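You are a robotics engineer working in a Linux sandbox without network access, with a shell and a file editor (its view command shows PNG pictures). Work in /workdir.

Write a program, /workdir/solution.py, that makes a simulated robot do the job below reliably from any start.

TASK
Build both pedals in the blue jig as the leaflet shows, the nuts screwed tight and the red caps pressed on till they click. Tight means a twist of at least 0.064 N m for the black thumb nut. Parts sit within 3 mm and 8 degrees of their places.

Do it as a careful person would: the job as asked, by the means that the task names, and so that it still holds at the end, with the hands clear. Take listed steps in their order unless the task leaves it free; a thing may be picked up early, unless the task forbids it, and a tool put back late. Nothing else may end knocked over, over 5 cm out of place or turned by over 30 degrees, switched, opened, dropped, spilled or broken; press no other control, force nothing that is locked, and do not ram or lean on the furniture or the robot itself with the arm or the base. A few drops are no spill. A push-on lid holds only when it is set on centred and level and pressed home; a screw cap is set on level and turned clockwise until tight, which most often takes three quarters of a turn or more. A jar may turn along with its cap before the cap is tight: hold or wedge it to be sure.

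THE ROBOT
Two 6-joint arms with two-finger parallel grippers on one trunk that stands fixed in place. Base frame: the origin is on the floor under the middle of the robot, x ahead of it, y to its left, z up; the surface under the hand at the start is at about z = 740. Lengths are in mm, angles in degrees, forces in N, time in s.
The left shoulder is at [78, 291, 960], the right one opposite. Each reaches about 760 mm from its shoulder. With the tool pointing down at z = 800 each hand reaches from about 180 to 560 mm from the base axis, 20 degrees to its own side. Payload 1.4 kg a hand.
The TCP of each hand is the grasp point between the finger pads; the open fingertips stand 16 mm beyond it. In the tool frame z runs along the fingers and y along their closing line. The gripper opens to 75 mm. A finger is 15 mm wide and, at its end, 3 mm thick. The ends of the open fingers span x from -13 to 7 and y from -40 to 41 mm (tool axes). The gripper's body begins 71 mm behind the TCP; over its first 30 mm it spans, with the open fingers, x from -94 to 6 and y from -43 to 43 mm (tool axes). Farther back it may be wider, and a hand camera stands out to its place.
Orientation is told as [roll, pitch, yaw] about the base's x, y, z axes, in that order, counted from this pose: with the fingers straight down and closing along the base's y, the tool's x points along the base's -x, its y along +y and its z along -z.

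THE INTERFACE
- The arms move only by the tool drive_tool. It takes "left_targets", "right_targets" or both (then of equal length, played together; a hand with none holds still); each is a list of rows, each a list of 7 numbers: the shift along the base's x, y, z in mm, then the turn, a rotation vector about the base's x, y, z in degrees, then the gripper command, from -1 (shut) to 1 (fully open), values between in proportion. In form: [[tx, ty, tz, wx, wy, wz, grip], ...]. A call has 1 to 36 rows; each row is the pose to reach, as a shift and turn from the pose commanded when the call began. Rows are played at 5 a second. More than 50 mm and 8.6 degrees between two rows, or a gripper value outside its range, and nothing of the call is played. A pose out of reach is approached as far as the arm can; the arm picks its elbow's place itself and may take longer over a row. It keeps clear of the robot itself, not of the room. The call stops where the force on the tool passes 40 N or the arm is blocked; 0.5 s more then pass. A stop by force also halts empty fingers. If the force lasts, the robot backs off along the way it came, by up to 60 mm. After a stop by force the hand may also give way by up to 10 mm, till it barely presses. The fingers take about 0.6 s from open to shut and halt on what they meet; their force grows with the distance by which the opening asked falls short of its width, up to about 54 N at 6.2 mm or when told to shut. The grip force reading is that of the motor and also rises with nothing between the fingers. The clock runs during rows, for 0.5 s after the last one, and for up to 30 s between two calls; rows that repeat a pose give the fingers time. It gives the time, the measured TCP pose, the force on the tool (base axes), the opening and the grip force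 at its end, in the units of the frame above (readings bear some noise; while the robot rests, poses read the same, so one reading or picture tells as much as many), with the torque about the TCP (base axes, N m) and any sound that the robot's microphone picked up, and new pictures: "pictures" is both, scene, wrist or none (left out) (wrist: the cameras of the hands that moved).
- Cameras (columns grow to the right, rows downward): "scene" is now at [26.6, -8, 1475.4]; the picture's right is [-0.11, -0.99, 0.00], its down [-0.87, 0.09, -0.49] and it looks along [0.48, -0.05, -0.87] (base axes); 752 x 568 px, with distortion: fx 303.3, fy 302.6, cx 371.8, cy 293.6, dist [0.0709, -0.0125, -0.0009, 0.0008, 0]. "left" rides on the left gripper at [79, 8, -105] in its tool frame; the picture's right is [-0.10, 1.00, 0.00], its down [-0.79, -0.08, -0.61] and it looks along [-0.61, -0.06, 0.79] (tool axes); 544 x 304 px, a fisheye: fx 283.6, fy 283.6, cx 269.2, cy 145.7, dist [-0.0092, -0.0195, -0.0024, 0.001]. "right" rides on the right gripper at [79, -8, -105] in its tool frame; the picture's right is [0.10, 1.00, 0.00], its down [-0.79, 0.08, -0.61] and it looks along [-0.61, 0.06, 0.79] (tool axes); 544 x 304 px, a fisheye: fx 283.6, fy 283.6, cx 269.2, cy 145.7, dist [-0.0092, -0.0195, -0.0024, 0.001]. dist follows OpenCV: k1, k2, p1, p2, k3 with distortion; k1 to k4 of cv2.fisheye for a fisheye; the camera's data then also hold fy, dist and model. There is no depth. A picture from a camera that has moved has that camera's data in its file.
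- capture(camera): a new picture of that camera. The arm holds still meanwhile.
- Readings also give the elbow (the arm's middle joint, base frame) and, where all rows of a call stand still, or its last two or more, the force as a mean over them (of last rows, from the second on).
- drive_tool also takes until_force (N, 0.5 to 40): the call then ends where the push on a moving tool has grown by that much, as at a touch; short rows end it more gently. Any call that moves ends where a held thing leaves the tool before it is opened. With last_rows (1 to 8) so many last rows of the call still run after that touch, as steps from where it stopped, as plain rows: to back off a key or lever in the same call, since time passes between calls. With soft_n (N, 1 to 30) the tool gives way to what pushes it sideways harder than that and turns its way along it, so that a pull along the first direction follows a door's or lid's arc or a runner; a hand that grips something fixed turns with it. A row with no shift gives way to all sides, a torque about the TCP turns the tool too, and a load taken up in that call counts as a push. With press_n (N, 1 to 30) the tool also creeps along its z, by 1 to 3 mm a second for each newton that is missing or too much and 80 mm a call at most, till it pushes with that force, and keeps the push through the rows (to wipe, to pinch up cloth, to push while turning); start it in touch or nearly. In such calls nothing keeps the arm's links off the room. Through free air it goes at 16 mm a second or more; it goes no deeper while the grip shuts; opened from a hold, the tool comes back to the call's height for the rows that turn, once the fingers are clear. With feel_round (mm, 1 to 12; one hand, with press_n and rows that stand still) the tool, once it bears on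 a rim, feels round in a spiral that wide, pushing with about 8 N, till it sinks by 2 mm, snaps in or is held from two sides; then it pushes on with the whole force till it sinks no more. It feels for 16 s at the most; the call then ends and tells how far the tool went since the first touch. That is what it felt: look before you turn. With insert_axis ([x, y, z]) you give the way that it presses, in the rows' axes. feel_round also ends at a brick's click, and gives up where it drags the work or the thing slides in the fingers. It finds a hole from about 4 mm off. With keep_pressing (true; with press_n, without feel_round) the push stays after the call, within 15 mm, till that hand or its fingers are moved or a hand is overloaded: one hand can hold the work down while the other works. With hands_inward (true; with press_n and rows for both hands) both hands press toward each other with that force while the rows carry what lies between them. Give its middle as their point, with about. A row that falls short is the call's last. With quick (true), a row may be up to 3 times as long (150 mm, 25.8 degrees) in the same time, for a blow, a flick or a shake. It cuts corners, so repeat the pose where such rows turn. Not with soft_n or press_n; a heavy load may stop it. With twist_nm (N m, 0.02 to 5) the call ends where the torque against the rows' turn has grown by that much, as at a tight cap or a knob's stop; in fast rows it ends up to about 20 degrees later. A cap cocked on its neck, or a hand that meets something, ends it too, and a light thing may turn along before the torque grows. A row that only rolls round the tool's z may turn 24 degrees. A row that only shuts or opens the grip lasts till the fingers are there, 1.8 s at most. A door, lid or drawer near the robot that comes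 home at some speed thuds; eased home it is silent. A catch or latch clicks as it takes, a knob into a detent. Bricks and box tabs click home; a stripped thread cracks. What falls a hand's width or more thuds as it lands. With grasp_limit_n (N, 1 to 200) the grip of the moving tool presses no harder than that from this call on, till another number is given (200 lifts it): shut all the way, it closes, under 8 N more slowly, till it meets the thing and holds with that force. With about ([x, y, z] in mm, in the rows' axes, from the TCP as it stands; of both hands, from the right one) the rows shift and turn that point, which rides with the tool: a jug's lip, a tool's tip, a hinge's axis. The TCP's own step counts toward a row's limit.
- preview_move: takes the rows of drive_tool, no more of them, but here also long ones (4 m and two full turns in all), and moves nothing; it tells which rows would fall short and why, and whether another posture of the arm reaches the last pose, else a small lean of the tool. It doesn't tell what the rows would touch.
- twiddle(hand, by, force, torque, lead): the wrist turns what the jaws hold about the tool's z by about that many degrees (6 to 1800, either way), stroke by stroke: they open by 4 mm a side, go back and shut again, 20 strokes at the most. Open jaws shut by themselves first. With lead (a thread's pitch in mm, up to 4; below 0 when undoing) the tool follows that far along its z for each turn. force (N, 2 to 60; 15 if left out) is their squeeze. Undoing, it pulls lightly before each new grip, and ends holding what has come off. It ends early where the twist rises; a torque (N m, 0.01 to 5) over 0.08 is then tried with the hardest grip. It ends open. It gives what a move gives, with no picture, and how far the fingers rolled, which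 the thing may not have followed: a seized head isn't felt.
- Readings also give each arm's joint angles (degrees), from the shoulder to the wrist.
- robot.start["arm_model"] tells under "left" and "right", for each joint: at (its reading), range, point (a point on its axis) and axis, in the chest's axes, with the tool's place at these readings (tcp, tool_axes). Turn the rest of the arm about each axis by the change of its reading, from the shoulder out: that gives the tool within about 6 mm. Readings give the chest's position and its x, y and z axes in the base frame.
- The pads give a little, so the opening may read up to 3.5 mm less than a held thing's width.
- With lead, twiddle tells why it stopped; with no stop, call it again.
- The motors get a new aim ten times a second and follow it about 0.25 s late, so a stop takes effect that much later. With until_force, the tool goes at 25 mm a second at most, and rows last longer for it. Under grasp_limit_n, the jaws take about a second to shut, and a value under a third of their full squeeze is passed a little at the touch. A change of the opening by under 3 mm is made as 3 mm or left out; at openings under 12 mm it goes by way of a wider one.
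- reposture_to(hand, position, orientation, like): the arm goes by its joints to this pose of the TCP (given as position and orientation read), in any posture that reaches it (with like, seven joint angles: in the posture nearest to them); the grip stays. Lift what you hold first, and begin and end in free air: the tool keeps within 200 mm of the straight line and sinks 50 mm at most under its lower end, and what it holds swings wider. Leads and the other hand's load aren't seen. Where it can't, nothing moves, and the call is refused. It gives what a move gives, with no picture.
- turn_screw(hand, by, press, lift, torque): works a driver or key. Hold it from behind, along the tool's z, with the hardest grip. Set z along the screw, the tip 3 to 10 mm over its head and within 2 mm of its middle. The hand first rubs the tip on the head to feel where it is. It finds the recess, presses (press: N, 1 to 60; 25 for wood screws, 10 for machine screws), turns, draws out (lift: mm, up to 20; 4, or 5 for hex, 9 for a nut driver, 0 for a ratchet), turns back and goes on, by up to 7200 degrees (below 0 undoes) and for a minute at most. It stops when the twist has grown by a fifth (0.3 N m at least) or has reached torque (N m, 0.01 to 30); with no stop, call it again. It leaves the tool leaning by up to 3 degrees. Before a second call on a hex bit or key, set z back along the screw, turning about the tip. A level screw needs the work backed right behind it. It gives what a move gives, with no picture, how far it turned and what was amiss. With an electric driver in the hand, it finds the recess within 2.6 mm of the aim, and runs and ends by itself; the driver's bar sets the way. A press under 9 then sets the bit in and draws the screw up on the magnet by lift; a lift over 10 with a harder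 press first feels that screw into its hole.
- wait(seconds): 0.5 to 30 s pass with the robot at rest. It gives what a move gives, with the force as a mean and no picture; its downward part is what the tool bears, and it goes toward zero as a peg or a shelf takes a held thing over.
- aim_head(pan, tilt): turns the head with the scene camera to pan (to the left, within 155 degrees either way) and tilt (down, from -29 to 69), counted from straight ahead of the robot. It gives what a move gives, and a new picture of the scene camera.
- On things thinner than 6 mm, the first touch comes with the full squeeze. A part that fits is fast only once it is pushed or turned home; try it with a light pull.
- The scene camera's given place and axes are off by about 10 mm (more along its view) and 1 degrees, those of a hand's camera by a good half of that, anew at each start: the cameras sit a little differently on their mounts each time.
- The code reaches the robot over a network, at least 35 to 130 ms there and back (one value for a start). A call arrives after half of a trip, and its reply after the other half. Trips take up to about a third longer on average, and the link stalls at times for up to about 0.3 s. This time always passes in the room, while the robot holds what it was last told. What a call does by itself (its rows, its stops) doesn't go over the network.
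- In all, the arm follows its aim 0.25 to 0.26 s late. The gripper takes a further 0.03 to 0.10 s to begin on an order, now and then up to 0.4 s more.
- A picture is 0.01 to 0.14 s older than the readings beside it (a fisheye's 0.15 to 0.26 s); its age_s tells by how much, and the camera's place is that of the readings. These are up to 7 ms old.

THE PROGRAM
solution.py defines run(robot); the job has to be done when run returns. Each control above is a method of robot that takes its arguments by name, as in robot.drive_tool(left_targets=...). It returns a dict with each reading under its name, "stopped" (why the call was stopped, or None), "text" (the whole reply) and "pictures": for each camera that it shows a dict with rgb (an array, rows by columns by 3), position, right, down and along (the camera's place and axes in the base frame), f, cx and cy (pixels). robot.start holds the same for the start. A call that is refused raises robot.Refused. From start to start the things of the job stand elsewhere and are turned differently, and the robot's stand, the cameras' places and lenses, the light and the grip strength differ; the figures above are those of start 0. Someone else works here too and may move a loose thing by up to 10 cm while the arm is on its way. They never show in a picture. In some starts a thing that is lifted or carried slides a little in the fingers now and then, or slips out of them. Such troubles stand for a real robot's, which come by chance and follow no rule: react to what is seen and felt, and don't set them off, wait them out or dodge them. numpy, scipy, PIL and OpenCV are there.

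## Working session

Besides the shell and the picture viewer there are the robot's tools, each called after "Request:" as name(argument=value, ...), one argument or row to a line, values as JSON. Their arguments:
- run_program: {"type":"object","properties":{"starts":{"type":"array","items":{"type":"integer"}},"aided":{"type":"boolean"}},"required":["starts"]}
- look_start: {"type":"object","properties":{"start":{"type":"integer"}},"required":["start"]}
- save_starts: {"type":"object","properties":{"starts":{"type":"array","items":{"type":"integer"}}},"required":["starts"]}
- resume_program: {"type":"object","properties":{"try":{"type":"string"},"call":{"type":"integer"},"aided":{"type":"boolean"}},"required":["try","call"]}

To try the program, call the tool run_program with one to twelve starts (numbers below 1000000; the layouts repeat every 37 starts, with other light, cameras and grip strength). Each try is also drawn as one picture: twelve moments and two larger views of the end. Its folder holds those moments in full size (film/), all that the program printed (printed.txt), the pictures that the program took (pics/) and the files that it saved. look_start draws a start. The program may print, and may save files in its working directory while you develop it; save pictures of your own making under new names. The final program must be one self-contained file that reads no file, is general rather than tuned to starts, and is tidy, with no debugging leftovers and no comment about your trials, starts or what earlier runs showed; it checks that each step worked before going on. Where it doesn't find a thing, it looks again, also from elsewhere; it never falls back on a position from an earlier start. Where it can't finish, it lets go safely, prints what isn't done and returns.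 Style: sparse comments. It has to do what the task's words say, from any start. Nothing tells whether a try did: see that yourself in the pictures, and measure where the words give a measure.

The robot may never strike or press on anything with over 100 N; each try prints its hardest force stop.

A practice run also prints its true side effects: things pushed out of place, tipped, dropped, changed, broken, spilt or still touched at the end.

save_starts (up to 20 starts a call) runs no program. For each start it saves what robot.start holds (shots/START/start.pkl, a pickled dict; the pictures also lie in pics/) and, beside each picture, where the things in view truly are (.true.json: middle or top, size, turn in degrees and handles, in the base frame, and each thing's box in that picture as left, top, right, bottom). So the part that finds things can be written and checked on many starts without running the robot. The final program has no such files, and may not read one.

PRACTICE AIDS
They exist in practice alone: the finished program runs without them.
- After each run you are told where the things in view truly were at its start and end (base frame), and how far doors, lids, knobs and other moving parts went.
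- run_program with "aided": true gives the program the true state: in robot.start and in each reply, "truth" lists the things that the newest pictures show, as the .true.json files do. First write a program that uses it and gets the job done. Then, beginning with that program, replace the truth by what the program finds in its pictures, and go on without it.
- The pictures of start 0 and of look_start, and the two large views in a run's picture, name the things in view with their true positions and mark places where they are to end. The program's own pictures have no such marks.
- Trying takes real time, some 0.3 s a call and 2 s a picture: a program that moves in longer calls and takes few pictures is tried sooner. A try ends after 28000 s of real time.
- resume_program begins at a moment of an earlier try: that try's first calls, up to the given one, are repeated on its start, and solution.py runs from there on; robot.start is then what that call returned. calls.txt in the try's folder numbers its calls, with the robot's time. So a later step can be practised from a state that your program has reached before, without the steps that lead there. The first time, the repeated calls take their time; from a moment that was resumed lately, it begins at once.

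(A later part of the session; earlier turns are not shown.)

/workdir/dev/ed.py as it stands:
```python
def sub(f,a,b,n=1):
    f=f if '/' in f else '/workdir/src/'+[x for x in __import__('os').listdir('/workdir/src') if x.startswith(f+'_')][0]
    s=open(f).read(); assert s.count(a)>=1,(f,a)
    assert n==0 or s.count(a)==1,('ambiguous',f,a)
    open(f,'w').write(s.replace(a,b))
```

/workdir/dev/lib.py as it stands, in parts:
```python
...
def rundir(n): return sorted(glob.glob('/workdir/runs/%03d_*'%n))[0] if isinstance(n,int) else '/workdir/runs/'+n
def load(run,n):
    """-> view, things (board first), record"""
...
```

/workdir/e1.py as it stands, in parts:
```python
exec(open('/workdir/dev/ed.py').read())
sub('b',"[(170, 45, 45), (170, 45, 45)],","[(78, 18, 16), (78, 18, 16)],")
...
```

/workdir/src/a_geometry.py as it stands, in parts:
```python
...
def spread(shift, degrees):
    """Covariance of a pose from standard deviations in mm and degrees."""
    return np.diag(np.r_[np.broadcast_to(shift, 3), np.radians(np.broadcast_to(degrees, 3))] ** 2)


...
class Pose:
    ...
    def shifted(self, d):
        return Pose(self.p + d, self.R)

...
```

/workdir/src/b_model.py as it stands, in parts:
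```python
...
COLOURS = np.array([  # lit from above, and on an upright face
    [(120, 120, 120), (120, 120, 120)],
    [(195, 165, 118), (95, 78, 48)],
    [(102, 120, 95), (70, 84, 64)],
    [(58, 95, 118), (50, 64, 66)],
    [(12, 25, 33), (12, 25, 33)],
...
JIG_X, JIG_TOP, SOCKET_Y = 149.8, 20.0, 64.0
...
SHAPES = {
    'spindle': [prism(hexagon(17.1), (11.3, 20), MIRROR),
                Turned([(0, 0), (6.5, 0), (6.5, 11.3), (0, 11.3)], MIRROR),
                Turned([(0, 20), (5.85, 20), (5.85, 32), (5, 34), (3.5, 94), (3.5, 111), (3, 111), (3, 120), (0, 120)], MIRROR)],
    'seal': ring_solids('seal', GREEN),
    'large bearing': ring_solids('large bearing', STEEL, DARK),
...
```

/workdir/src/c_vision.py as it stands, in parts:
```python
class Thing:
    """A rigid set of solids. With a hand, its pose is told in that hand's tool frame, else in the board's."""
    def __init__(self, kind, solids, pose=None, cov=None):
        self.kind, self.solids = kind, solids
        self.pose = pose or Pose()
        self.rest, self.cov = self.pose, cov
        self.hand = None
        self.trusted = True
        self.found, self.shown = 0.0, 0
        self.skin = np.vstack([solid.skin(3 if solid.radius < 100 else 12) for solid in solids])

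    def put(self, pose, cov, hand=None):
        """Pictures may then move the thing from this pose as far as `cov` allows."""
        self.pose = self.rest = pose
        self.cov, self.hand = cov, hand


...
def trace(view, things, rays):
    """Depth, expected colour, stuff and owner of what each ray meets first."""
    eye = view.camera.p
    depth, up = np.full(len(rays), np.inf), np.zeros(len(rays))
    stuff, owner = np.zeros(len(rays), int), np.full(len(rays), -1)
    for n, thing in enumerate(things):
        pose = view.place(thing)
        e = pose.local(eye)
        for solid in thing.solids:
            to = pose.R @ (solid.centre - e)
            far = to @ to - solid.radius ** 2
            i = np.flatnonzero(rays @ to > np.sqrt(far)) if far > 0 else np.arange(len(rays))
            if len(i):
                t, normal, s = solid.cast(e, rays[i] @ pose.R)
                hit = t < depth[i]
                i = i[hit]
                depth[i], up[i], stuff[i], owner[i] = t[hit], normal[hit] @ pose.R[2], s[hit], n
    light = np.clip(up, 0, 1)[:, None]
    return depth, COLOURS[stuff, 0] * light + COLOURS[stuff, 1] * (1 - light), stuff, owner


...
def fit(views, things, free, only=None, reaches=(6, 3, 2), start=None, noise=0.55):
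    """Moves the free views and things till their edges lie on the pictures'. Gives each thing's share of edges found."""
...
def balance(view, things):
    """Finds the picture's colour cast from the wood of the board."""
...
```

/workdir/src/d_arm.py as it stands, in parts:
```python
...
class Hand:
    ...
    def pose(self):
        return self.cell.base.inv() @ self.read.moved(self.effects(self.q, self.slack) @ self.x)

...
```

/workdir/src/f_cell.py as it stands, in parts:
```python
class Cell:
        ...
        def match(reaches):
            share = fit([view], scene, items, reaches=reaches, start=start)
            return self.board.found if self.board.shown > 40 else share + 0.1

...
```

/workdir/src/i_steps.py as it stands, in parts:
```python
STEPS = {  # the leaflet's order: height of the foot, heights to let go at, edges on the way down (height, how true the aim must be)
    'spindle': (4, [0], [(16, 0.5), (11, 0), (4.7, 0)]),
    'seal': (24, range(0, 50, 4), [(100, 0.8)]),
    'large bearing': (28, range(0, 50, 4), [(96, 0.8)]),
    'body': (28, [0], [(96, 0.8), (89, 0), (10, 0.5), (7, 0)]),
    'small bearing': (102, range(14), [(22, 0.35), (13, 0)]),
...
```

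```bash
cd /workdir && cat src/h_work.py; cat t16.py; cat dev/hooks.py
```

```text
SQUEEZE = {'seal': 14, 'cap': 22, 'body': 42}
GRIP_FORCE = 30
HOPS = [(0, 0, 0), (0.7, 0, 0), (-0.7, 0, 0), (0, 0.6, 3), (0, -0.6, -3), (1.4, 0, 0), (-1.4, 0, 0), (0.7, 0.6, -5), (-0.7, -0.6, 5),
        (2.2, 0, 0), (-2.2, 0, 0)]  # away from the shoulder, across, turn
SPOTS = [(50, 0)] + [(x, s * y) for x, y in ((55, 70), (55, 125), (45, 190), (45, 250), (150, 168), (175, 265)) for s in (1, -1)]


def ground_axes(hand):
    """Level directions away from the shoulder and across."""
    away = unit((hand.pose.p - hand.cell.base.local(hand.arm.points[0])) * (1, 1, 0))
    return np.array([away, np.cross(Z, away)])


def follow(cell, view, part):
    """Where the held part no longer shows as expected, finds how it has slid in the fingers."""
    pose, rest, cov, shown, pads = part.pose, part.rest, part.cov, max(part.shown, 10), Z * 7
    best, slid = part.found + 0.13, None
    part.cov = hinged(pads - pose.p, (3, 0.3, 3), (1.5, 8, 3))
    for slide, degrees in itertools.product((0, 4, -4, 8), (0, 10, -10)):
        part.pose = pose.turned(turn(Y, degrees), pads).shifted(-view.pose.R[2] * slide)
        fit([view], cell.scene(), [part], only=[part], reaches=(8, 5, 3, 2))
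        score = part.found * min(1, part.shown / shown)
        if score > max(best, 0.55):
            best, slid = score, part.pose
    if slid: say('    SLID', f6(slid.minus(pose)), '%.2f' % best) #DEV
    part.pose, part.rest, part.cov = slid or pose, slid or rest, cov


def watch(cell, hand, *free, learn=True):
    """A look that also keeps track of what the hand holds."""
    view = cell.look(hand, *free, learn=learn)
    if learn and hand.load is not None and hand.load.found < 0.75:
        follow(cell, view, hand.load)
    return view


def line_up(cell, hand, goal, free, tolerance, tries=4):
    """Looks and corrects till the tool stands at goal(). Only the way across is trimmed finely: the arm does not hold the others."""
    for k in range(tries):
        watch(cell, hand, *free)
        miss = hand.pose.minus(goal())
        away, across = ground_axes(hand) @ miss[:3]
        say('    miss %.1f %.1f %.1f' % (away, across, miss[2]), f1(np.degrees(miss[3:])), st(hand)) #DEV
        near = abs(across) < tolerance and abs(away) < tolerance + 1.2 and abs(miss[2]) < 2.6
        if near and np.degrees(np.linalg.norm(miss[3:5])) < 1.5 and abs(np.degrees(miss[5])) < 3 or k == tries - 1:
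            break
        if not hand.reaches(goal(), 0):
            raise Trouble('the %s hand cannot line up' % hand.side)
        hand.drive([goal()], pace=1.2 if np.linalg.norm(miss[:3]) < 5 else 4, trim=0.25)


def pick(cell, part, leg):
    hand, grip = leg.hand, leg.grip
    held = part.pose.inv() @ leg.source @ grip.pose
    say('pick', part.kind, f1(part.pose.p), show(leg), stamp(cell)) #DEV

    def goal():
        return (part.pose @ held).shifted(-Z * 0.7)

    cell.travel(hand, goal().shifted(leg.approach), grip.opening)
    cell.look(hand, part)
    if part.shown > 10 and part.found < 0.22:
        part.trusted = False
        raise Trouble('the %s is not where it was' % part.kind)
    hand.drive([goal().shifted(leg.approach * share) for share in (0.85, 0)], pace=7, dwell=2)
    line_up(cell, hand, goal, [part], 1.0, 3)
    if np.linalg.norm(hand.pose.p - goal().p) < 5:
        hand.drive([hand.pose], 0, dwell=6, loose=True, grasp_limit_n=SQUEEZE.get(part.kind, GRIP_FORCE))
        say('  shut', st(hand)) #DEV
    if not -3.5 < hand.gap - grip.width < 1.5:
        part.trusted = False
        hand.drive([], grip.opening, dwell=3)
        hand.drive([hand.pose.shifted(leg.approach)], pace=7)
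        raise Trouble('the fingers did not get the %s' % part.kind)
    pose = hand.pose.inv() @ part.pose @ held @ grip.pose.inv()
    pose = pose.shifted(-Y * (pose @ grip.point)[1])
    part.put(pose, hinged(pose.R @ grip.point, (0.6, 0.3, 0.6), (1, 2, 1.5)), hand)
    part.solids, part.waiting = SHADED.get(part.kind, part.solids), False
    hand.load, hand.width = part, hand.gap
    hand.drive([hand.pose.shifted(Z * part.rise)], pace=7, loose=True)
    watch(cell, hand, part)
    part.rest = part.pose


def tool_for(part, target, like):
    """The tool's pose that brings the held part to the target; a round part keeps the hand as near to `like` as it can."""
    if part.kind in SYMMETRY:
        return target @ part.pose.inv()
    R = swing(like.R @ part.pose.axis, target.axis) @ like.R
    return Pose(target.p - R @ part.pose.p, R)


def spots_for(part, room, rests, waiting=False):
    """Free places on the board. A part that is to wait there must not stand in front of the jig."""
    shape, points, stops = Silhouette(part.kind, [], []), room.points[room.points[:, 2] > 1], []
    for place, (cost, rest) in itertools.product(SPOTS, enumerate(rests)):
        ready = part.kind not in STRAYS or rest[2, 2] > 0.9 and (not waiting or part.kind == 'cap' or place[0] > 100)
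        for yaw in range(0, SYMMETRY.get(part.kind, 1) if abs(rest[2, 2]) > 0.9 else 360, 30):
            pose = shape.resting(place, turn(Z, yaw) @ rest, 0)
            near = pose.local(points)
            near = near[np.linalg.norm(near - shape.middle, axis=1) < shape.radius + 12]
            if not len(near) or min(solid.distance(near).min() for solid in part.solids) > 9:
                stops.append(Stop(pose, 10, range(7 if part.kind in RINGS else 1), cost, ready))
    return stops


def set_down(cell, part, leg):
    hand, like = leg.hand, leg.target @ leg.grip.pose
    say('set down', part.kind, f1(leg.target.p), f1(leg.target.axis), stamp(cell)) #DEV

    def tool(height):
        return tool_for(part, leg.target.shifted(Z * height), like)

    cell.travel(hand, tool(leg.drop + 18))
    line_up(cell, hand, lambda: tool(leg.drop + 12), [part], 2.5, 2)
    hand.drive([tool(leg.drop - 2.5)], pace=2.5, dwell=2, loose=True)
    say('  down', f6(where(part).minus(leg.target)), st(hand)) #DEV
    hand.release()
    part.trusted = False
    hand.drive([hand.pose.shifted(leg.retreat)], pace=7, loose=True)
    hunt(cell, part)
    part.waiting = leg.stop.ready and np.linalg.norm(part.pose.p - leg.target.p) < 15


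def put_away(cell, hand):
    """Stands what the hand holds on a free spot."""
    part, tool = hand.load, hand.load.pose.inv()
    grip, room = Grip(tool @ (0.3, 0, 6), tool.R, hand.width + 1, 6, 0), Room(cell.obstacles())
    for rests in (RESTS[part.kind][:1], RESTS[part.kind]):
        here = Stop(where(part), 0, room=Room([cell.trunk]))
        for leg in Router([hand], [grip], part, room, here, spots_for(part, room, rests)).legs():
            return set_down(cell, part, leg)
    raise Trouble('there is no place for the %s' % part.kind)


def route(cell, part, others, later=None):
    """The carries that take a part to its seat. With the room as it will be `later`, the last one begins where the part can wait."""
    room, best = Room(others), []
    ready = part.waiting if later else part.kind not in STRAYS or part.pose.axis[2] > 0.9
    start, goal = Stop(part.pose, part.rise, ready=ready), part.seat.stop(later)
    for most, rests in enumerate([(), RESTS[part.kind][:1], RESTS[part.kind]], 1):
        if ready or rests:
            spots = spots_for(part, room, rests, bool(later))
            legs = Router(cell.hands, grips_of(part.kind), part, room, start, [goal], spots).legs(most)
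            best = min(best, legs, key=cost_of)
            if cost_of(best) < 8 * most:
                break
    return best


def cost_of(legs):
    return legs[0].cost if legs else np.inf


def touching(a, b):
    return min(solid.distance(b.pose.local(a.pose @ a.skin)).min() for solid in b.solids) < 3


def blocker(cell, part, legs, busy):
    """A loose part that has to be moved before this one, if any."""
    seated = Thing(part.kind, part.solids, part.seat.home)

    def distance(other):
        return min(np.linalg.norm((other.pose.p - end.pose.p)[:2]) for end in (part, seated))

    near = sorted((p for p in cell.parts if p.kind in STRAYS and not p.done and p not in busy and distance(p) < 230), key=distance)
    for other in near:
        if touching(other, seated) or part.kind not in STRAYS and touching(other, part):
            return other
    if cost_of(legs) > 7 * len(legs):
        for other in near:
            if cost_of(route(cell, part, cell.obstacles(part, other))) < cost_of(legs) - 4:
                return other
    if near and not legs and route(cell, part, cell.obstacles(part, *near)):
        return near[0]


def bring(cell, part, later=None, busy=()):
    """Clears the way and sets the part down as often as needed till one carry takes it to its seat; gives that carry."""
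    busy = [*busy, part]
    for _ in range(6):
        legs = route(cell, part, cell.obstacles(part), later)
        say('route', part.kind, ' > '.join(map(show, legs)), '%.1f' % cost_of(legs), 'to wait' * bool(later), stamp(cell)) #DEV
        if later and len(legs) == 1:
            return legs[0]
        other = blocker(cell, part, legs, busy)
        if other:
            say('in the way', other.kind, f1(other.pose.p)) #DEV
            other.waiting = False
            bring(cell, other, later=Room(outlook(cell, other)), busy=busy)
        elif len(legs) == 1:
            return legs[0]
        elif legs:
            with noted(part, legs[0]):
                pick(cell, part, legs[0])
                set_down(cell, part, legs[0])
        else:
            break
    part.trusted = False
    raise Trouble('there is no way to carry the %s' % part.kind)


@contextlib.contextmanager
def noted(part, leg):
    """Notes the hand and grip of a carry that fails, so that the next plan prefers others."""
    try:
        yield
    except Trouble:
        part.tried.append((leg.hand, leg.grip))
        raise


def outlook(cell, part):
    """The obstacles as they will stand when the part's turn comes."""
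    step = list(STEPS).index
    built = [other for other in cell.parts if other is not part and step(other.kind) <= step(part.kind)]
    return cell.obstacles(part, *built) + [Thing(other.kind, other.solids, other.seat.home) for other in built]
exec(open('/workdir/dev/lib.py').read())
import re
order=list(STEPS)
def scan(v,T,kind,y):
    home=Pose((JIG_X,y,STEPS[kind][0])); t=Thing(kind,SHAPES[kind]); out=[]
    for h in np.arange(5.5 if kind=='nut' else 0,STEPS[kind][2][0][0]+3 if kind not in('seal','large bearing','body') else 16,2.5):
        t.put(home.shifted(Z*h),spread((.4,.4,1.5),2)); fit([v],T+[t],[t],only=[t],reaches=(4,2,2))
        if t.pose.p[2]-home.p[2]>-1.8: out.append((t.found*min(1,t.shown/8),t.pose.p[2]-home.p[2],t.shown))
    return max(out,default=(0,0,0))
res={}
for run in sys.argv[1:]:
    L=open(rundir(run)+'/log.txt').read().split('\n')
    for i,l in enumerate(L):
        m=re.match(r'  in seat (.*?) \[(.*?)\] (\S+) (\d+) (\w+)',l)
        if not m: continue
        n=int(next(re.match(r'  #(\d+)',x) for x in L[i::-1] if x.startswith('  #')).group(1)); kind=m.group(1)
        v,T,r=load(run,n); balance(v,T)
        mine=[t for t in T if t.kind==kind and abs(t.pose.p[0]-JIG_X)<8 and abs(t.pose.p[1])<110]
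        tgt=[x for x in L[i::-1] if x.startswith('route '+kind)][0]; y=float(re.findall(r'to\[\S+ (\S+)\]',tgt)[-1])
        T=[t for t in T if not(t in mine and abs(t.pose.p[1]-y)<5)]
        s=scan(v,T,kind,y); nxt=''
        k=order.index(kind)
        if kind in('spindle','seal','body','small bearing','bush') and s[0]>.3 and s[1]<1.8:
            t=Thing(kind,SHAPES[kind],Pose((JIG_X,y,STEPS[kind][0]))); nxt=order[k+1]; q=scan(v,T+[t],nxt,y); res.setdefault(nxt+' ABSENT',[]).append('%.2f@%.0f'%q[:2])
        res.setdefault(kind,[]).append('%.2f@%.0f(%s#%d)'%(s[0],s[1],run[2:].replace('_start','s'),n) if s[0]<.5 else '%.2f@%.0f'%s[:2])
for k in sorted(res): print(k,*sorted(res[k]))
import pickle, time as _time
LOG=[]; _T0=_time.time()
def f1(v): return '['+' '.join('%.1f'%a for a in np.ravel(v))+']'
def f6(e): return f1(e[:3])+f1(np.degrees(e[3:]))
def say(*a):
    with open('log.txt','a') as f: print(*a,file=f)
def note(tag,hand,view,expected,found,free,poses):
    n=len(LOG); cell=hand.cell
    rec=dict(n=n,side=hand.side,png=cv2.imencode('.png',view.rgb)[1],lens=(view.f,view.c,view.dist,view.fisheye),pose=(view.pose.p,view.pose.R),expected=(expected.p,expected.R),mount=(view.mount.p,view.mount.R),cov=view.cov,gap=hand.gap,
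        read=(hand.read.p,hand.read.R),q=hand.q,slack=hand.slack,base=(cell.base.p,cell.base.R),found=found,call=cell.robot.n,
        parts=[(t.kind,t.pose.p,t.pose.R,t.hand is not None,t.trusted,t in free,t.cov,poses[free.index(t)].p if t in free else None,poses[free.index(t)].R if t in free else None) for t in cell.parts if t.trusted],
        stats=[(t.kind,t.done,t.shown,t.found) for t in cell.parts if t.trusted])
    LOG.append(n); pickle.dump(rec,open('look_%03d.pkl'%n,'wb'))
    say('  #%d c%d %s %d %.2f e%s'%(n,cell.robot.n,hand.side[0],len(view.miss),found,f6(view.pose.minus(expected))),*['| %s %d %.2f d%s'%(t.kind,t.shown,t.found,f6(t.pose.minus(p))) for t,p in zip(free,poses)])
class Counted:
    def __init__(s,robot,n=0,start=None): s._r=robot; s.time=0; s.n=n; s.start=start or robot.start; s.Refused=robot.Refused; s.spent={}
    def __getattr__(s,name):
        f=getattr(s._r,name)
        def call(**k):
            t0=_time.time(); s.n+=1; s.last=f(**k); s.time=s.last.get('time',s.time); s.spent[name]=s.spent.get(name,0)+_time.time()-t0
            with open('replies.pkl','ab') as o: pickle.dump((s.n,name,k,{a:b for a,b in s.last.items() if a not in('pictures',)}),o)
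            for l in s.last.get('text','').split('\n'):
                if any(w in l for w in('heard','out of reach','leant','left the')): say('  TEXT c%d'%s.n,l[:200])
            return s.last
        return call
import io as _io, sys as _sys
class _P(pickle.Pickler):
    def persistent_id(s,o):
        if isinstance(o,Counted): return ('robot',)
        if isinstance(o,type) and o.__name__=='Refused': return ('refused',)
        if isinstance(o,type) and globals().get(o.__name__) is o: return ('class',o.__name__)
        if isinstance(o,list):
            for k,v in SHAPES.items():
                if o is v: return ('shape',k)
    def reducer_override(s,o):
        if isinstance(o,(Block,Turned)): o.outlines={}
        if isinstance(o,Hand): o.shapes={}
        return NotImplemented
def stamp(c): return '(c%d t%.0f r%.0f)'%(c.robot.n,c.robot.time,_time.time()-_T0)
def checkpoint(c,extra=None):
    n=c.robot.n
    with open('state_%03d.pkl'%n,'wb') as f: _P(f).dump((n,len(LOG),c,extra))
    say('== checkpoint',stamp(c),{k:round(v) for k,v in c.robot.spent.items()})
def resume(robot):
    import base64,zlib
    r=Counted(robot)
    class U(pickle.Unpickler):
        def persistent_load(s,p): return r if p[0]=='robot' else robot.Refused if p[0]=='refused' else globals()[p[1]] if p[0]=='class' else SHAPES[p[1]]
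    r.n,k,c,extra=U(_io.BytesIO(zlib.decompress(base64.b64decode(STATE)))).load()
    LOG.extend(range(k)); r.last=robot.start
    c.board=Thing('board',board_solids())
    return c
def hd(R): return '(%d,%d)'%(round(np.degrees(np.arctan2(-R[0,1],R[1,1]))),round(np.degrees(np.arctan2(-R[2,0],-R[2,2]))))
def show(l): return '%s%s%s g%s d%.0f to%s'%(l.hand.side[0],hd((l.source@l.grip.pose).R),hd((l.target@l.grip.pose).R),f1(l.grip.point[1:]),l.drop,f1(l.target.p[:2]))
def st(hand,r=None): return 'gap %.1f F%s lag%s'%(hand.gap,f1(hand.force),f1(hand.lag))
```

```bash
cd /workdir && cat src/g_find.py
```

```text
ON_END, ON_BACK, ON_SIDE, INVERTED = np.eye(3), turn(Y, 90), turn(X, 90), turn(X, 180)
RESTS = {'body': (ON_END, ON_BACK, ON_SIDE, INVERTED), 'cap': (ON_END, ON_BACK, INVERTED), 'spindle': (ON_END, turn(Y, 93)),
         'reflector': (ON_END, ON_BACK, ON_SIDE), **{kind: (ON_END, ON_BACK) for kind in RINGS}}
SIGHTS = [(0, 0, 100), (0, 0, 150), (-70, 0, 110), (-90, 0, 170), (-30, 100, 110), (-30, -100, 110)]  # in the tool's frame
LOOKS = {'spindle': (MIRROR, STEEL), 'seal': (GREEN,), 'large bearing': (STEEL, DARK), 'body': (ALLOY,),
         'small bearing': (STEEL, ROSE), 'bush': (BRASS,), 'nut': (BLACK,), 'cap': (RED,), 'reflector': (AMBER,)}


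def unlikeness(colour, stuffs):
    """Squared distance of tints from the shades that these stuffs take on."""
    misses = []
    for stuff in stuffs:
        lit, shaded = tint(COLOURS[stuff])
        hue = 0.055 + 0.09 * np.linalg.norm(lit[1:]) ** 1.5
        tolerance = np.array([0.4, hue, 1.2 * hue])
        offset, way = (colour - shaded) / tolerance, (lit - shaded) / tolerance
        share = np.clip(offset @ way / (way @ way + 1e-6), -0.2, 1.2)
        misses.append(((offset - share[..., None] * way) ** 2).sum(-1))
    return np.min(misses, 0)


def within(points, margin=0.0):
    return ((points[..., :2] > AREA[0] - margin) & (points[..., :2] < AREA[1] + margin)).all(-1)


def floor_at(point):
    if abs(point[0] - JIG_X) < 32 and abs(point[1]) < 125:
        return JIG_TOP
    return 0.0 if BOARD_X[0] < point[0] < BOARD_X[1] and BOARD_Y[0] < point[1] < BOARD_Y[1] else -THICKNESS


def evidence(view, known, kind):
    """For each pixel: does it show a thing of this kind (1) or not (-1)? Where something known may hide one, 0."""
    uv = np.stack(np.meshgrid(*(np.arange(0.5, n, 2) for n in view.size)), -1)
    ground = view.at_height(uv, -THICKNESS)
    near = view.inside(uv) & within(ground, 110) & (ground[..., 0] > AREA[0, 0] + 3)
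    stuff = np.full(near.shape, FINGER)
    stuff[near] = trace(view, known + view.riders, view.rays(uv[near]))[2]
    twins = unlikeness(tint(COLOURS), LOOKS[kind]).min(1) < 10
    twins[[OTHER, WOOD, MAT]], twins[FINGER] = False, True
    hidden, doubtful = (cv2.resize(cv2.dilate(mask.astype(np.uint8), np.ones((grow, grow))), view.rgb.shape[1::-1]) > 0
                        for mask, grow in ((~np.isin(stuff, (OTHER, WOOD, MAT, BLUE)), 1), (twins[stuff], 3)))
    colour = tint(cv2.GaussianBlur(view.image, (0, 0), 0.6)) - view.cast
    votes = np.tanh((np.minimum(unlikeness(colour, (WOOD, MAT)), 14) - unlikeness(colour, LOOKS[kind])) / 5)
    return np.where(doubtful, 0, np.where(hidden, np.maximum(votes, 0), votes)).astype(np.float32)


class Silhouette:
    """A kind of part as convex pieces, to be matched with the evidence of some views."""

    def __init__(self, kind, views, votes):
        pieces, a = [], np.radians(np.arange(0, 360, 30))
        for solid in SHAPES[kind]:
            if isinstance(solid, Block):
                pieces.append(solid.corners)
            else:
                pieces += [np.vstack([np.c_[r * np.cos(a), r * np.sin(a), z + 0 * a] for r, z in solid.profile[k:k + 2]])
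                           for k in np.flatnonzero(solid.z1 > solid.z0)]
        self.points, self.cuts = np.vstack(pieces), np.cumsum([len(piece) for piece in pieces])[:-1]
        self.middle = (self.points.min(0) + self.points.max(0)) / 2
        self.radius = np.linalg.norm(self.points - self.middle, axis=1).max()
        self.kind, self.views, self.votes = kind, views, votes

    def resting(self, place, R, floor):
        offsets = (self.points - self.middle) @ R.T
        return Pose(np.r_[place[:2], floor - offsets[:, 2].min()] - R @ self.middle, R)

    def draw(self, view, pose):
        """A patch that adds up the evidence inside the outline, less that just around it; and its corner in the picture."""
        uv = view.project(pose @ self.points)
        corner = np.floor(uv.min(0)).astype(int) - 5
        mask = np.zeros(np.minimum(np.ceil(uv.max(0)).astype(int) - corner + 6, 500)[::-1], np.uint8)
        for piece in np.split(np.round((uv - corner) * 16).astype(np.int32), self.cuts):
            cv2.fillConvexPoly(mask, cv2.convexHull(piece), 1, 8, 4)
        return mask, corner

    def scale(self, view, pose):
        return (np.linalg.norm(pose @ self.middle - view.camera.p) / view.f[0] / self.radius) ** 2 * (1 if view.fisheye else 0.4)

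    def score(self, pose):
        total = 0.0
        for view, votes in zip(self.views, self.votes):
            mask, corner = self.draw(view, pose)
            total += float((patch(votes, corner, mask.shape[::-1]) * mask).sum()) * self.scale(view, pose)
        return total

    def merit(self, known, thing):
        """How well the thing's edges, outline and shading agree with the views."""
        inside, outside, area, misses = 0.0, 0.0, 1.0, [np.zeros(1)]
        for view, votes in zip(self.views, self.votes):
            mask, corner = self.draw(view, thing.pose)
            seen = patch(votes, corner, mask.shape[::-1])
            inside += (seen * mask).sum()
            outside += (np.maximum(seen, 0) * (cv2.dilate(mask, np.ones((9, 9))) - cv2.dilate(mask, np.ones((3, 3))))).sum()
            area += (np.abs(seen) * mask).sum()
            uv = np.argwhere(cv2.erode(mask, np.ones((3, 3))))[::3, ::-1] + corner
            uv = uv[view.inside(uv)]
            _, colour, _, owner = trace(view, [thing] + known + view.riders, view.rays(uv))
            miss = (tint(sample(view.image, uv)) - tint(colour))[owner == 0, 0]
            misses += [miss - np.median(miss)] if len(miss) else []
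        thing.parts = thing.found, (inside - outside) / area, np.minimum(np.concatenate(misses) ** 2, 1).mean() #DEV
        return thing.found + 0.6 * (inside - outside) / area - 2 * np.minimum(np.concatenate(misses) ** 2, 1).mean()

    def guesses(self, place, reach):
        """For each way of resting, the best place nearby; best first."""
        steps = np.linspace(-reach, reach, 31)
        shifts = np.stack(np.meshgrid(steps, steps, [0.0]), -1).reshape(-1, 3)
        floors = {floor_at(place + self.radius * d) for d in (X, -X, Y, -Y)}
        found = []
        for rest, floor in itertools.product(RESTS[self.kind], floors):
            upright = abs(rest[2, 2]) > 0.9
            for yaw in range(0, SYMMETRY.get(self.kind, 1) if upright else 360, 6 if self.kind == 'spindle' else 12):
                pose, total = self.resting(place, turn(Z, yaw) @ rest, floor), 0.0
                for view, votes in zip(self.views, self.votes):
                    mask, corner = self.draw(view, pose)
                    moves = view.project(pose @ self.middle + shifts) - view.project(pose @ self.middle)
                    wide = int(min(np.abs(moves).max(), 150)) + 2
                    sums = cv2.matchTemplate(patch(votes, corner - wide, np.add(mask.shape[::-1], 2 * wide)), mask.astype(np.float32), cv2.TM_CCORR)
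                    total = total + sample(sums, moves + wide)[:, 0] * self.scale(view, pose)
                found.append((total.max(), pose.shifted(shifts[total.argmax()])))
        return sorted(found, key=lambda guess: -guess[0])

    def climb(self, pose):
        rng, score = np.random.default_rng(0), self.score(pose)
        for size in np.geomspace(1, 0.15, 260):
            step = rng.standard_normal(6) * (rng.random(6) < 0.5) * size * (2.5, 2.5, 2.5, 0.1, 0.1, 0.1)
            other = pose.turned(rot(step[3:]), pose @ self.middle).shifted(step[:3])
            better = self.score(other)
            if better > score:
                pose, score = other, better
        return score, pose


def patch(image, corner, size):
    out = np.zeros(size[::-1], np.float32)
    low, high = np.maximum(corner, 0), np.minimum(np.add(corner, size), image.shape[::-1])
    if (high > low).all():
        out[low[1] - corner[1]:high[1] - corner[1], low[0] - corner[0]:high[0] - corner[0]] = image[low[1]:high[1], low[0]:high[0]]
    return out


def sightings(view, votes, kind):
    """Places where a view shows something of about the right colour and size; likeliest first."""
    shape = Silhouette(kind, [], [])
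    height = min(shape.middle[2], 25) - 6
    ground = np.stack(np.meshgrid(*(np.arange(a - 80, b + 80, 2.0) for a, b in AREA.T), [height], indexing='ij'), -1)[:, :, 0]
    uv = view.project(ground)
    flat = np.maximum(sample(votes, uv)[..., 0], 0) * view.inside(uv)
    size = min(shape.radius, 40) / 2
    peaks = cv2.GaussianBlur(flat, (0, 0), 0.6 * size) - 1.3 * cv2.GaussianBlur(flat, (0, 0), 1.6 * size)
    tops = np.argwhere((peaks == cv2.dilate(peaks, np.ones((2 * int(size) + 3,) * 2))) & (peaks > 0.03) & within(ground))
    return sorted(((float(peaks[i, j]), ground[i, j]) for i, j in tops), key=lambda top: -top[0])


def find_board(cell, picture):
    """The board's pose in the base frame, from the blue jig and then all edges; None where it does not show."""
    given = camera_pose(picture)
    view = View(picture, given)
    blue = cv2.morphologyEx((tint(view.image)[..., 1:] < (-0.25, -0.15)).all(2).astype(np.uint8), cv2.MORPH_CLOSE, np.ones((5, 5)))
    count, labels, stats, _ = cv2.connectedComponentsWithStats(blue)
    for k in 1 + np.argsort(-stats[1:, cv2.CC_STAT_AREA])[:4]:
        points = view.at_height(np.argwhere(labels == k)[:, ::-1], TABLE_HEIGHT + THICKNESS + JIG_TOP - 4)[:, :2]
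        middle, sides, yaw = cv2.minAreaRect(points.astype(np.float32))
        if 170 < max(sides) < 300 and min(sides) < 130:
            base = Pose((*middle, TABLE_HEIGHT + THICKNESS), turn(Z, wrap(yaw + 90 * (sides[0] > sides[1]), 180))) @ Pose(-X * JIG_X)
            seen = View(picture, base.inv() @ given, cov=hinged(base.local(given.p) * -1 + X * JIG_X, (12, 12, 15), (1.5, 1.5, 2.5)))
            search(seen, [cell.board], seen)
            balance(seen, [cell.board])
            fit([seen], cell.scene(), [seen], reaches=(5, 3, 2, 2))
            if cell.board.found > 0.45:
                R = turn(Z, (given @ seen.pose.inv()).yaw)
                return Pose((*(given.p - R @ seen.pose.p)[:2], TABLE_HEIGHT + THICKNESS), R), seen
    return None, None


def overview(cell):
    """A view from the head, with both hands out of the way."""
    for hand in cell.hands:
        cell.park(hand)
    for pan, tilt in ((0, 58), (-15, 50), (15, 66)):
        base, view = find_board(cell, cell.robot.aim_head(pan=pan, tilt=tilt)['pictures']['scene'])
        if view:
            view.riders = [cell.shelf] + [hand.body() for hand in cell.hands]
            return base, view
    raise Trouble('the board with the jig is not to be seen')


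def vantage(cell, point, taken=(), hands=None):
    """A hand and a pose from which its camera sees the point and much of the board, and not as the views taken did."""
    R = np.array([attitude(heading, tilt) for heading in range(-120, 121, 15) for tilt in range(-20, 41, 10)])
    marks, options = np.array([solid.centre for solid in cell.board.solids if solid.radius < 100]), []
    for hand, sight in itertools.product(hands or cell.hands, SIGHTS):
        p = point - R @ sight
        eye = p + R @ hand.mount.p
        local = (marks - eye[:, None]) @ (R @ hand.mount.R)
        shown = ((np.abs(local[..., :2]) < local[..., 2:] * (1.1, 0.45)).all(2) * 250 / np.linalg.norm(local, axis=2)).sum(1)
        cost = hand.reach(p, R)[1] + awkwardness(R) / 2 + 5 / (1 + shown / 3)
        cost += np.linalg.norm(eye - point, axis=1) / 60 + np.linalg.norm(p - hand.pose.p, axis=1) / 300 + hand.parked
        for view in taken:
            cost += 8 * np.exp(7 * (unit(eye - point) @ unit(view.camera.p - point) - 1))
        options += [(cost[k], hand, Pose(p[k], R[k])) for k in np.flatnonzero(np.isfinite(cost))]
    room, solid, best = Room(cell.obstacles()), Room(cell.scene()).points - point, (np.inf, None, None)
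    for cost, hand, pose in sorted(options, key=lambda option: option[0]):
        if cost < best[0] and room.clearance(pose, hand.shape(FULL_GAP)) > 8:
            way = unit(pose @ hand.mount.p - point)
            hiding = (solid @ way > 15) & (np.linalg.norm(np.cross(solid, way), axis=1) < 14)
            best = min(best, (cost + min(hiding.sum() / 20, 4), hand, pose), key=lambda option: option[0])
    if best[1] is None:
        raise Trouble('no hand can look at that place')
    return best[1:]


def glance(cell, point, taken=(), hands=None):
    hand, pose = vantage(cell, point, taken, hands)
    cell.travel(hand, pose, FULL_GAP)
    return cell.look(hand)


def candidates(known, kind, views, place):
    """Things of this kind, posed near the place, that could explain the views; each with its merit, the best first."""
    shape = Silhouette(kind, views, [evidence(view, known, kind) for view in views])
    poses, found = [], []
    for _, pose in shape.guesses(place, 30):
        if len(poses) < 7 and all(angle(pose.axis, other.axis) > 35 or kind in SYMMETRY and abs(pose.R[:, 1] @ other.R[:, 1]) < 0.8
                                  for other in poses):
            poses.append(pose)
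    for pose in poses:
        pose = shape.climb(pose)[1]
        thing = Thing(kind, SHAPES[kind], pose, hinged(pose.R @ shape.middle, 2.5, 6))
        fit(views, known + [thing], [thing], only=[thing], reaches=(5, 4, 3, 2))
        found.append((shape.merit(known, thing), thing))
    return sorted(found, key=lambda pair: -pair[0])


def inspect(cell, part, place, views=()):
    """Looks at a place from several sides, and takes what lies there for the part if it fits."""
    views, place = [view for view in views if view.fisheye and view.good], np.r_[place[:2], floor_at(place) + 10]
    taken, best = list(views), None
    while len(taken) < 4:
        taken.append(glance(cell, place, taken))
        views += taken[-1:] * taken[-1].good
        if len(views) < 2:
            continue
        (merit, best), *others = candidates(cell.scene(), part.kind, views, place)
        either_way = part.kind in RINGS or part.kind == 'reflector'
        turned = [(m, angle(other.pose.axis, best.pose.axis)) for m, other in others]
        lead = merit - max([m for m, a in turned if 25 < a < (155 if either_way else 181)], default=-9)
        say('  inspect', part.kind, f1(place), '->', f1(best.pose.p), f1(best.pose.axis), 'merit %.2f (%.2f %.2f %.2f) lead %.2f' % (merit, *best.parts, lead)) #DEV
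        if merit < 0.05 or merit > 0.45 and lead > 0.1:
            break
        place = best.pose @ best.skin.mean(0)
    if best is None or merit < 0.3 or best.found < 0.3:
        return False
    pose = best.pose
    if pose.axis[2] > 0.997 and part.kind not in SYMMETRY:
        pose = Pose(pose.p)
    part.put(pose, hinged(pose.R @ best.skin.mean(0), 0.8, 1.5))
    part.trusted, part.traced, part.misses, part.rise = True, True, 0, 24
    return True


def hunt(cell, part, view=None):
    """Finds a part: where it was last, then from the head, then all over the bench."""
    part.trusted, tried = False, []

    def views():
        if part.traced:
            last = part.pose @ part.skin.mean(0)
            yield glance(cell, np.r_[np.clip(last[:2], *AREA), floor_at(last) + 10]), [last]
        yield view or overview(cell)[1], []
        for x, y in itertools.product((60, 240, -60), (-90, 90, -280, 280)):
            with contextlib.suppress(Trouble):
                yield glance(cell, np.array([x, y, 0.0])), []

    for seen, places in views():
        sighted = sightings(seen, evidence(seen, cell.scene(), part.kind), part.kind)[:3]
        say('  hunt', part.kind, [('%.2f' % s, f1(p[:2])) for s, p in sighted]) #DEV
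        for place in places + [place for _, place in sighted]:
            if all(np.linalg.norm((place - other)[:2]) > 22 for other in tried):
                tried.append(place)
                with contextlib.suppress(Trouble):
                    if inspect(cell, part, place, [seen]):
                        return
    raise Trouble('a %s is not to be found' % part.kind)
```

```bash
cd /workdir && export OMP_NUM_THREADS=1 && cat dev/lib.py dev/ed.py && cp -r src bak/src_1000 && python3 - <<'E'
exec(open('/workdir/dev/ed.py').read())
sub('c',"""        self.trusted = True
        self.found, self.shown = 0.0, 0""","""        self.trusted, self.shade = True, 1.0
        self.found, self.shown = 0.0, 0""")
sub('c',"""    light = np.clip(up, 0, 1)[:, None]
    return depth, COLOURS[stuff, 0] * light + COLOURS[stuff, 1] * (1 - light), stuff, owner""","""    light, shade = np.clip(up, 0, 1)[:, None], np.array([thing.shade for thing in things] + [1.0])[owner, None]
    return depth, (COLOURS[stuff, 0] * light + COLOURS[stuff, 1] * (1 - light)) * shade, stuff, owner""")
E
cat > t17.py <<'E'
exec(open('/workdir/dev/lib.py').read())
import re
order=list(STEPS)
def scan(v,T,kind,y,shade):
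    home=Pose((JIG_X,y,STEPS[kind][0])); t=Thing(kind,SHAPES[kind]); out=[]; t.shade=shade
    for h in np.arange(5.5 if kind=='nut' else 0,STEPS[kind][2][0][0]+3 if kind not in('seal','large bearing','body','reflector') else 11,2.5):
        t.put(home.shifted(Z*h),spread((.4,.4,1.5),2)); fit([v],T+[t],[t],only=[t],reaches=(4,2,2))
        if t.pose.p[2]-home.p[2]>-1.8: out.append((t.found*min(1,t.shown/8),t.pose.p[2]-home.p[2],t.shown))
    return max(out,default=(0,0,0))
res={}
SH=(1,.6,.35)
for run in sys.argv[1:]:
    L=open(rundir(run)+'/log.txt').read().split('\n')
    for i,l in enumerate(L):
        m=re.match(r'  in seat (.*?) \[(.*?)\] (\S+) (\d+) (\w+)',l)
        if not m: continue
        n=int(next(re.match(r'  #(\d+)',x) for x in L[i::-1] if x.startswith('  #')).group(1)); kind=m.group(1)
        v,T,r=load(run,n); balance(v,T)
        mine=[t for t in T if t.kind==kind and abs(t.pose.p[0]-JIG_X)<8 and abs(t.pose.p[1])<110]
        tgt=[x for x in L[i::-1] if x.startswith('route '+kind)][0]; y=float(re.findall(r'to\[\S+ (\S+)\]',tgt)[-1])
        T=[t for t in T if not(t in mine and abs(t.pose.p[1]-y)<5)]
        ss=[scan(v,T,kind,y,s) for s in SH]; s=max(ss); nxt=''
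        k=order.index(kind)
        if kind in('spindle','seal','body','small bearing','bush') and s[0]>.3 and s[1]<1.8:
            t=Thing(kind,SHAPES[kind],Pose((JIG_X,y,STEPS[kind][0]))); nxt=order[k+1]; res.setdefault(nxt+' ABSENT',[]).append('/'.join('%.2f@%.0f'%scan(v,T+[t],nxt,y,q)[:2] for q in SH))
        res.setdefault(kind,[]).append('/'.join('%.2f@%.0f'%q[:2] for q in ss)+('(%s#%d)'%(run[2:].replace('_start','s'),n) if s[0]<.5 else ''))
for k in sorted(res): print(k,*sorted(res[k]),sep='  ')
E
(python3 t17.py 019_start0 019_start4 > /tmp/a.txt 2>&1 &  python3 t17.py 019_start1 019_start19 > /tmp/b.txt 2>&1; wait); cat /tmp/a.txt /tmp/b.txt
```

```text
import sys,pickle,glob,json,os,time
for _f in sorted(glob.glob('/workdir/src/[a-y]_*.py')): exec(compile(open(_f).read(),_f,'exec'))
from PIL import Image
np.set_printoptions(precision=2,suppress=True,linewidth=200)
def say(*a): pass
def note(*a): pass
def stamp(*a): return ''
class Fake:
    class Refused(Exception): pass
    def __init__(s,n): s.start=pickle.load(open(f'/workdir/shots/{n}/start.pkl','rb'))
def draw(v,sc=2,crop=None,dots=True):
    im=cv2.resize(v.rgb,None,fx=sc,fy=sc,interpolation=cv2.INTER_CUBIC)
    if dots:
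      for u,n,m,w in zip(v.edges.uv,v.edges.normal,v.miss,v.weight):
        c=(0,255,0) if w>.3 and abs(m)<1 else (255,0,255) if w>.3 else (255,0,0)
        cv2.circle(im,tuple(np.round(((u+.5)*sc-.5)*8).astype(int)),9,c,-1,cv2.LINE_AA,3)
    if v.fisheye: im=im[::-1,::-1]
    if crop: im=im[int(crop[1]*sc):int(crop[3]*sc),int(crop[0]*sc):int(crop[2]*sc)]
    return np.ascontiguousarray(im)
def sheet(ims,cols,f='/workdir/pics/a.png'):
    w=max(i.shape[1] for i in ims);h=max(i.shape[0] for i in ims)
    M=Image.new('RGB',(w*min(cols,len(ims)),h*((len(ims)+cols-1)//cols)))
    for k,i in enumerate(ims): M.paste(Image.fromarray(np.ascontiguousarray(i)),(k%cols*w,k//cols*h))
    M.save(f)
def hd(R): return round(np.degrees(np.arctan2(-R[0,1],R[1,1]))),round(np.degrees(np.arctan2(-R[2,0],-R[2,2])))
def f1(v): return '['+' '.join('%.1f'%a for a in np.ravel(v))+']'
def f6(e): return f1(e[:3])+f1(np.degrees(e[3:]))
class FH:
    pass
def rundir(n): return sorted(glob.glob('/workdir/runs/%03d_*'%n))[0] if isinstance(n,int) else '/workdir/runs/'+n
def load(run,n):
    """-> view, things (board first), record"""
    r=pickle.load(open(rundir(run)+'/look_%03d.pkl'%n,'rb'))
    f,c,d,fe=r['lens']; h=FH(); h.pose=Pose(*r['pose'])
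    rgb=r['rgb'] if 'rgb' in r else cv2.imdecode(r['png'],1)
    v=View(dict(rgb=rgb,f=f[0],fy=f[1],cx=c[0],cy=c[1],dist=d,model='fisheye' if fe else ''),h.pose,Pose(*r['mount']),r['cov'],h)
    fg=Thing('fingers',finger_solids(r['gap'])); fg.hand=h; fg.trusted=False; v.riders=[fg]
    T=[Thing('board',board_solids())]
    for k,p,R,inh,tr,free,cov,p0,R0 in r['parts']:
        t=Thing(k,SHAPES[k],Pose(p,R),cov); t.hand=h if inh else None; t.trusted=tr; t.free=free; t.before=Pose(p0,R0) if free else None; T.append(t)
    T[0].free=False
    return v,T,r
def zoom(v,pt,half=45,sc=5,dots=True):
    u=v.project(pt); x,y=(v.size-1-u) if v.fisheye else u
    x=np.clip(x,half,v.size[0]-half); y=np.clip(y,half,v.size[1]-half)
    return draw(v,sc,(int(x-half),int(y-half),int(x+half),int(y+half)),dots)
def replies(run):
    out=[]
    with open(rundir(run)+'/replies.pkl','rb') as f:
        while 1:
            try: out.append(pickle.load(f))
            except EOFError: return out
def origin(n):
    lb=[t['centre'] for c in ('scene','left','right') for t in json.load(open(f'/workdir/shots/{n%37}/pics/000_{c}.true.json'))['things'] if t['name']=='large pedal bearing']
    O=np.mean(np.unique(lb,axis=0),0); O[2]=752; return O
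def true_bodies(n):
    th={tuple(t['centre']):t for c in ('scene','left','right') for t in json.load(open(f'/workdir/shots/{n%37}/pics/000_{c}.true.json'))['things'] if t['name']=='pedal body'}
    return [(np.array(k)-origin(n),t['yaw'],t['tilt']) for k,t in th.items()]
def sub(f,a,b,n=1):
    f=f if '/' in f else '/workdir/src/'+[x for x in __import__('os').listdir('/workdir/src') if x.startswith(f+'_')][0]
    s=open(f).read(); assert s.count(a)>=1,(f,a)
    assert n==0 or s.count(a)==1,('ambiguous',f,a)
    open(f,'w').write(s.replace(a,b))
body  0.51@0/0.50@-0/0.46@-0  0.51@1/0.46@1/0.36@1  0.60@-0/0.55@-0/0.50@0  0.64@0/0.55@0/0.41@0
bush  0.19@1/0.28@1/0.31@2(9s4#186)  0.37@0/0.44@0/0.42@0(9s0#252)  0.44@0/0.43@0/0.37@0(9s0#192)  0.52@0/0.57@0/0.60@-0
bush ABSENT  0.00@-0/0.02@-0/0.03@-0  0.00@18/0.01@12/0.03@4  0.00@5/0.02@5/0.06@-0  0.02@15/0.02@15/0.01@5
cap  0.63@0/0.84@0/0.98@0  0.64@0/0.76@-0/0.92@-0  0.85@1/0.89@1/0.88@1  0.86@-1/0.84@-0/0.77@-1
large bearing  0.55@1/0.55@1/0.52@1  0.64@0/0.63@0/0.52@0  0.65@0/0.63@0/0.54@0  0.67@-0/0.68@-0/0.59@-0
large bearing ABSENT  0.00@5/0.00@5/0.00@5  0.06@10/0.04@9/0.05@5  0.06@10/0.07@10/0.07@3  0.07@3/0.06@3/0.08@3
nut  0.78@6/0.77@6/0.76@6  0.85@6/0.83@6/0.83@6  0.86@6/0.84@6/0.82@6  0.88@6/0.86@6/0.87@6
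nut ABSENT  0.03@5/0.01@10/0.01@10  0.10@9/0.09@9/0.08@9  0.12@9/0.10@9/0.08@9  0.27@9/0.15@7/0.10@4
reflector  0.15@0/0.30@-0/0.70@-0  0.16@0/0.58@0/0.74@0  0.18@2/0.51@-0/0.88@-0  0.21@-0/0.58@0/0.75@0  0.25@2/0.58@1/0.73@0  0.26@-0/0.68@-0/0.66@0  0.27@-0/0.71@1/0.80@0  0.38@0/0.58@0/0.63@1  0.66@1/0.79@1/0.42@1  0.69@-0/0.73@-0/0.44@3  0.71@-0/0.70@1/0.46@2  0.97@0/1.00@0/0.60@0
seal  0.53@7/0.57@8/0.58@8  0.62@-1/0.62@0/0.44@-1  0.65@1/0.70@0/0.70@0  0.67@-0/0.74@-0/0.64@-0  0.70@8/0.61@9/0.33@8  0.71@-0/0.69@-0/0.59@-0
seal ABSENT  0.00@-0/0.03@1/0.06@1  0.00@-0/0.04@0/0.03@0  0.00@0/0.03@3/0.05@1  0.00@10/0.02@0/0.02@1
small bearing  0.42@6/0.42@6/0.38@6(9s0#160)  0.52@5/0.58@5/0.55@5  0.57@1/0.53@-0/0.50@-0  0.60@5/0.54@5/0.44@6  0.63@0/0.62@0/0.58@0  0.65@5/0.69@5/0.69@5  0.75@-0/0.72@-0/0.67@-0  0.78@5/0.71@5/0.54@5  0.80@1/0.65@0/0.67@0  0.88@5/0.80@5/0.72@5
small bearing ABSENT  0.13@23/0.17@6/0.25@1  0.14@6/0.24@6/0.24@6  0.21@6/0.14@24/0.24@1  0.27@6/0.32@6/0.25@-0
spindle  0.83@0/0.83@0/0.83@0  0.86@0/0.86@0/0.86@1  0.91@1/0.91@1/0.91@1  0.94@0/0.94@0/0.94@0
body  0.53@0/0.49@0/0.41@0  0.59@-0/0.55@-0/0.48@0  0.63@0/0.65@0/0.58@0
bush ABSENT  0.00@18/0.01@3/0.02@3  0.02@18/0.01@18/0.02@4
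large bearing  0.52@-0/0.51@-0/0.37@-0  0.57@0/0.53@0/0.45@1  0.63@0/0.58@0/0.45@0  0.65@1/0.63@0/0.54@0
large bearing ABSENT  0.03@5/0.06@5/0.08@5  0.05@6/0.07@6/0.10@6  0.08@9/0.07@3/0.07@3  0.12@10/0.08@5/0.06@4
seal  0.17@9/0.40@9/0.63@9  0.39@9/0.41@9/0.29@9(9s1#32)  0.57@-0/0.60@0/0.57@0  0.61@1/0.66@1/0.61@1  0.85@-0/0.72@-0/0.24@-0  0.88@-0/0.91@0/0.38@0
seal ABSENT  0.00@-0/0.03@-0/0.04@2  0.00@0/0.03@0/0.05@1  0.00@0/0.05@1/0.11@1  0.01@10/0.02@0/0.06@0
small bearing  0.13@17/0.15@7/0.30@6(9s19#118)  0.15@5/0.29@6/0.30@6(9s19#113)  0.15@8/0.18@8/0.29@6(9s19#123)  0.15@8/0.20@7/0.37@6(9s19#116)  0.15@8/0.37@6/0.37@6(9s19#120)  0.21@15/0.20@15/0.26@1(9s19#114)  0.25@6/0.35@6/0.28@6(9s19#112)  0.46@0/0.48@0/0.44@0(9s19#90)  0.58@-0/0.70@-0/0.81@-0
small bearing ABSENT  0.13@23/0.15@0/0.31@0  0.19@4/0.15@9/0.27@-0  0.40@21/0.38@0/0.57@0
spindle  0.80@-0/0.80@-0/0.80@-0  0.89@1/0.89@0/0.90@1  0.93@0/0.93@0/0.93@0  0.94@0/0.94@0/0.93@0
```

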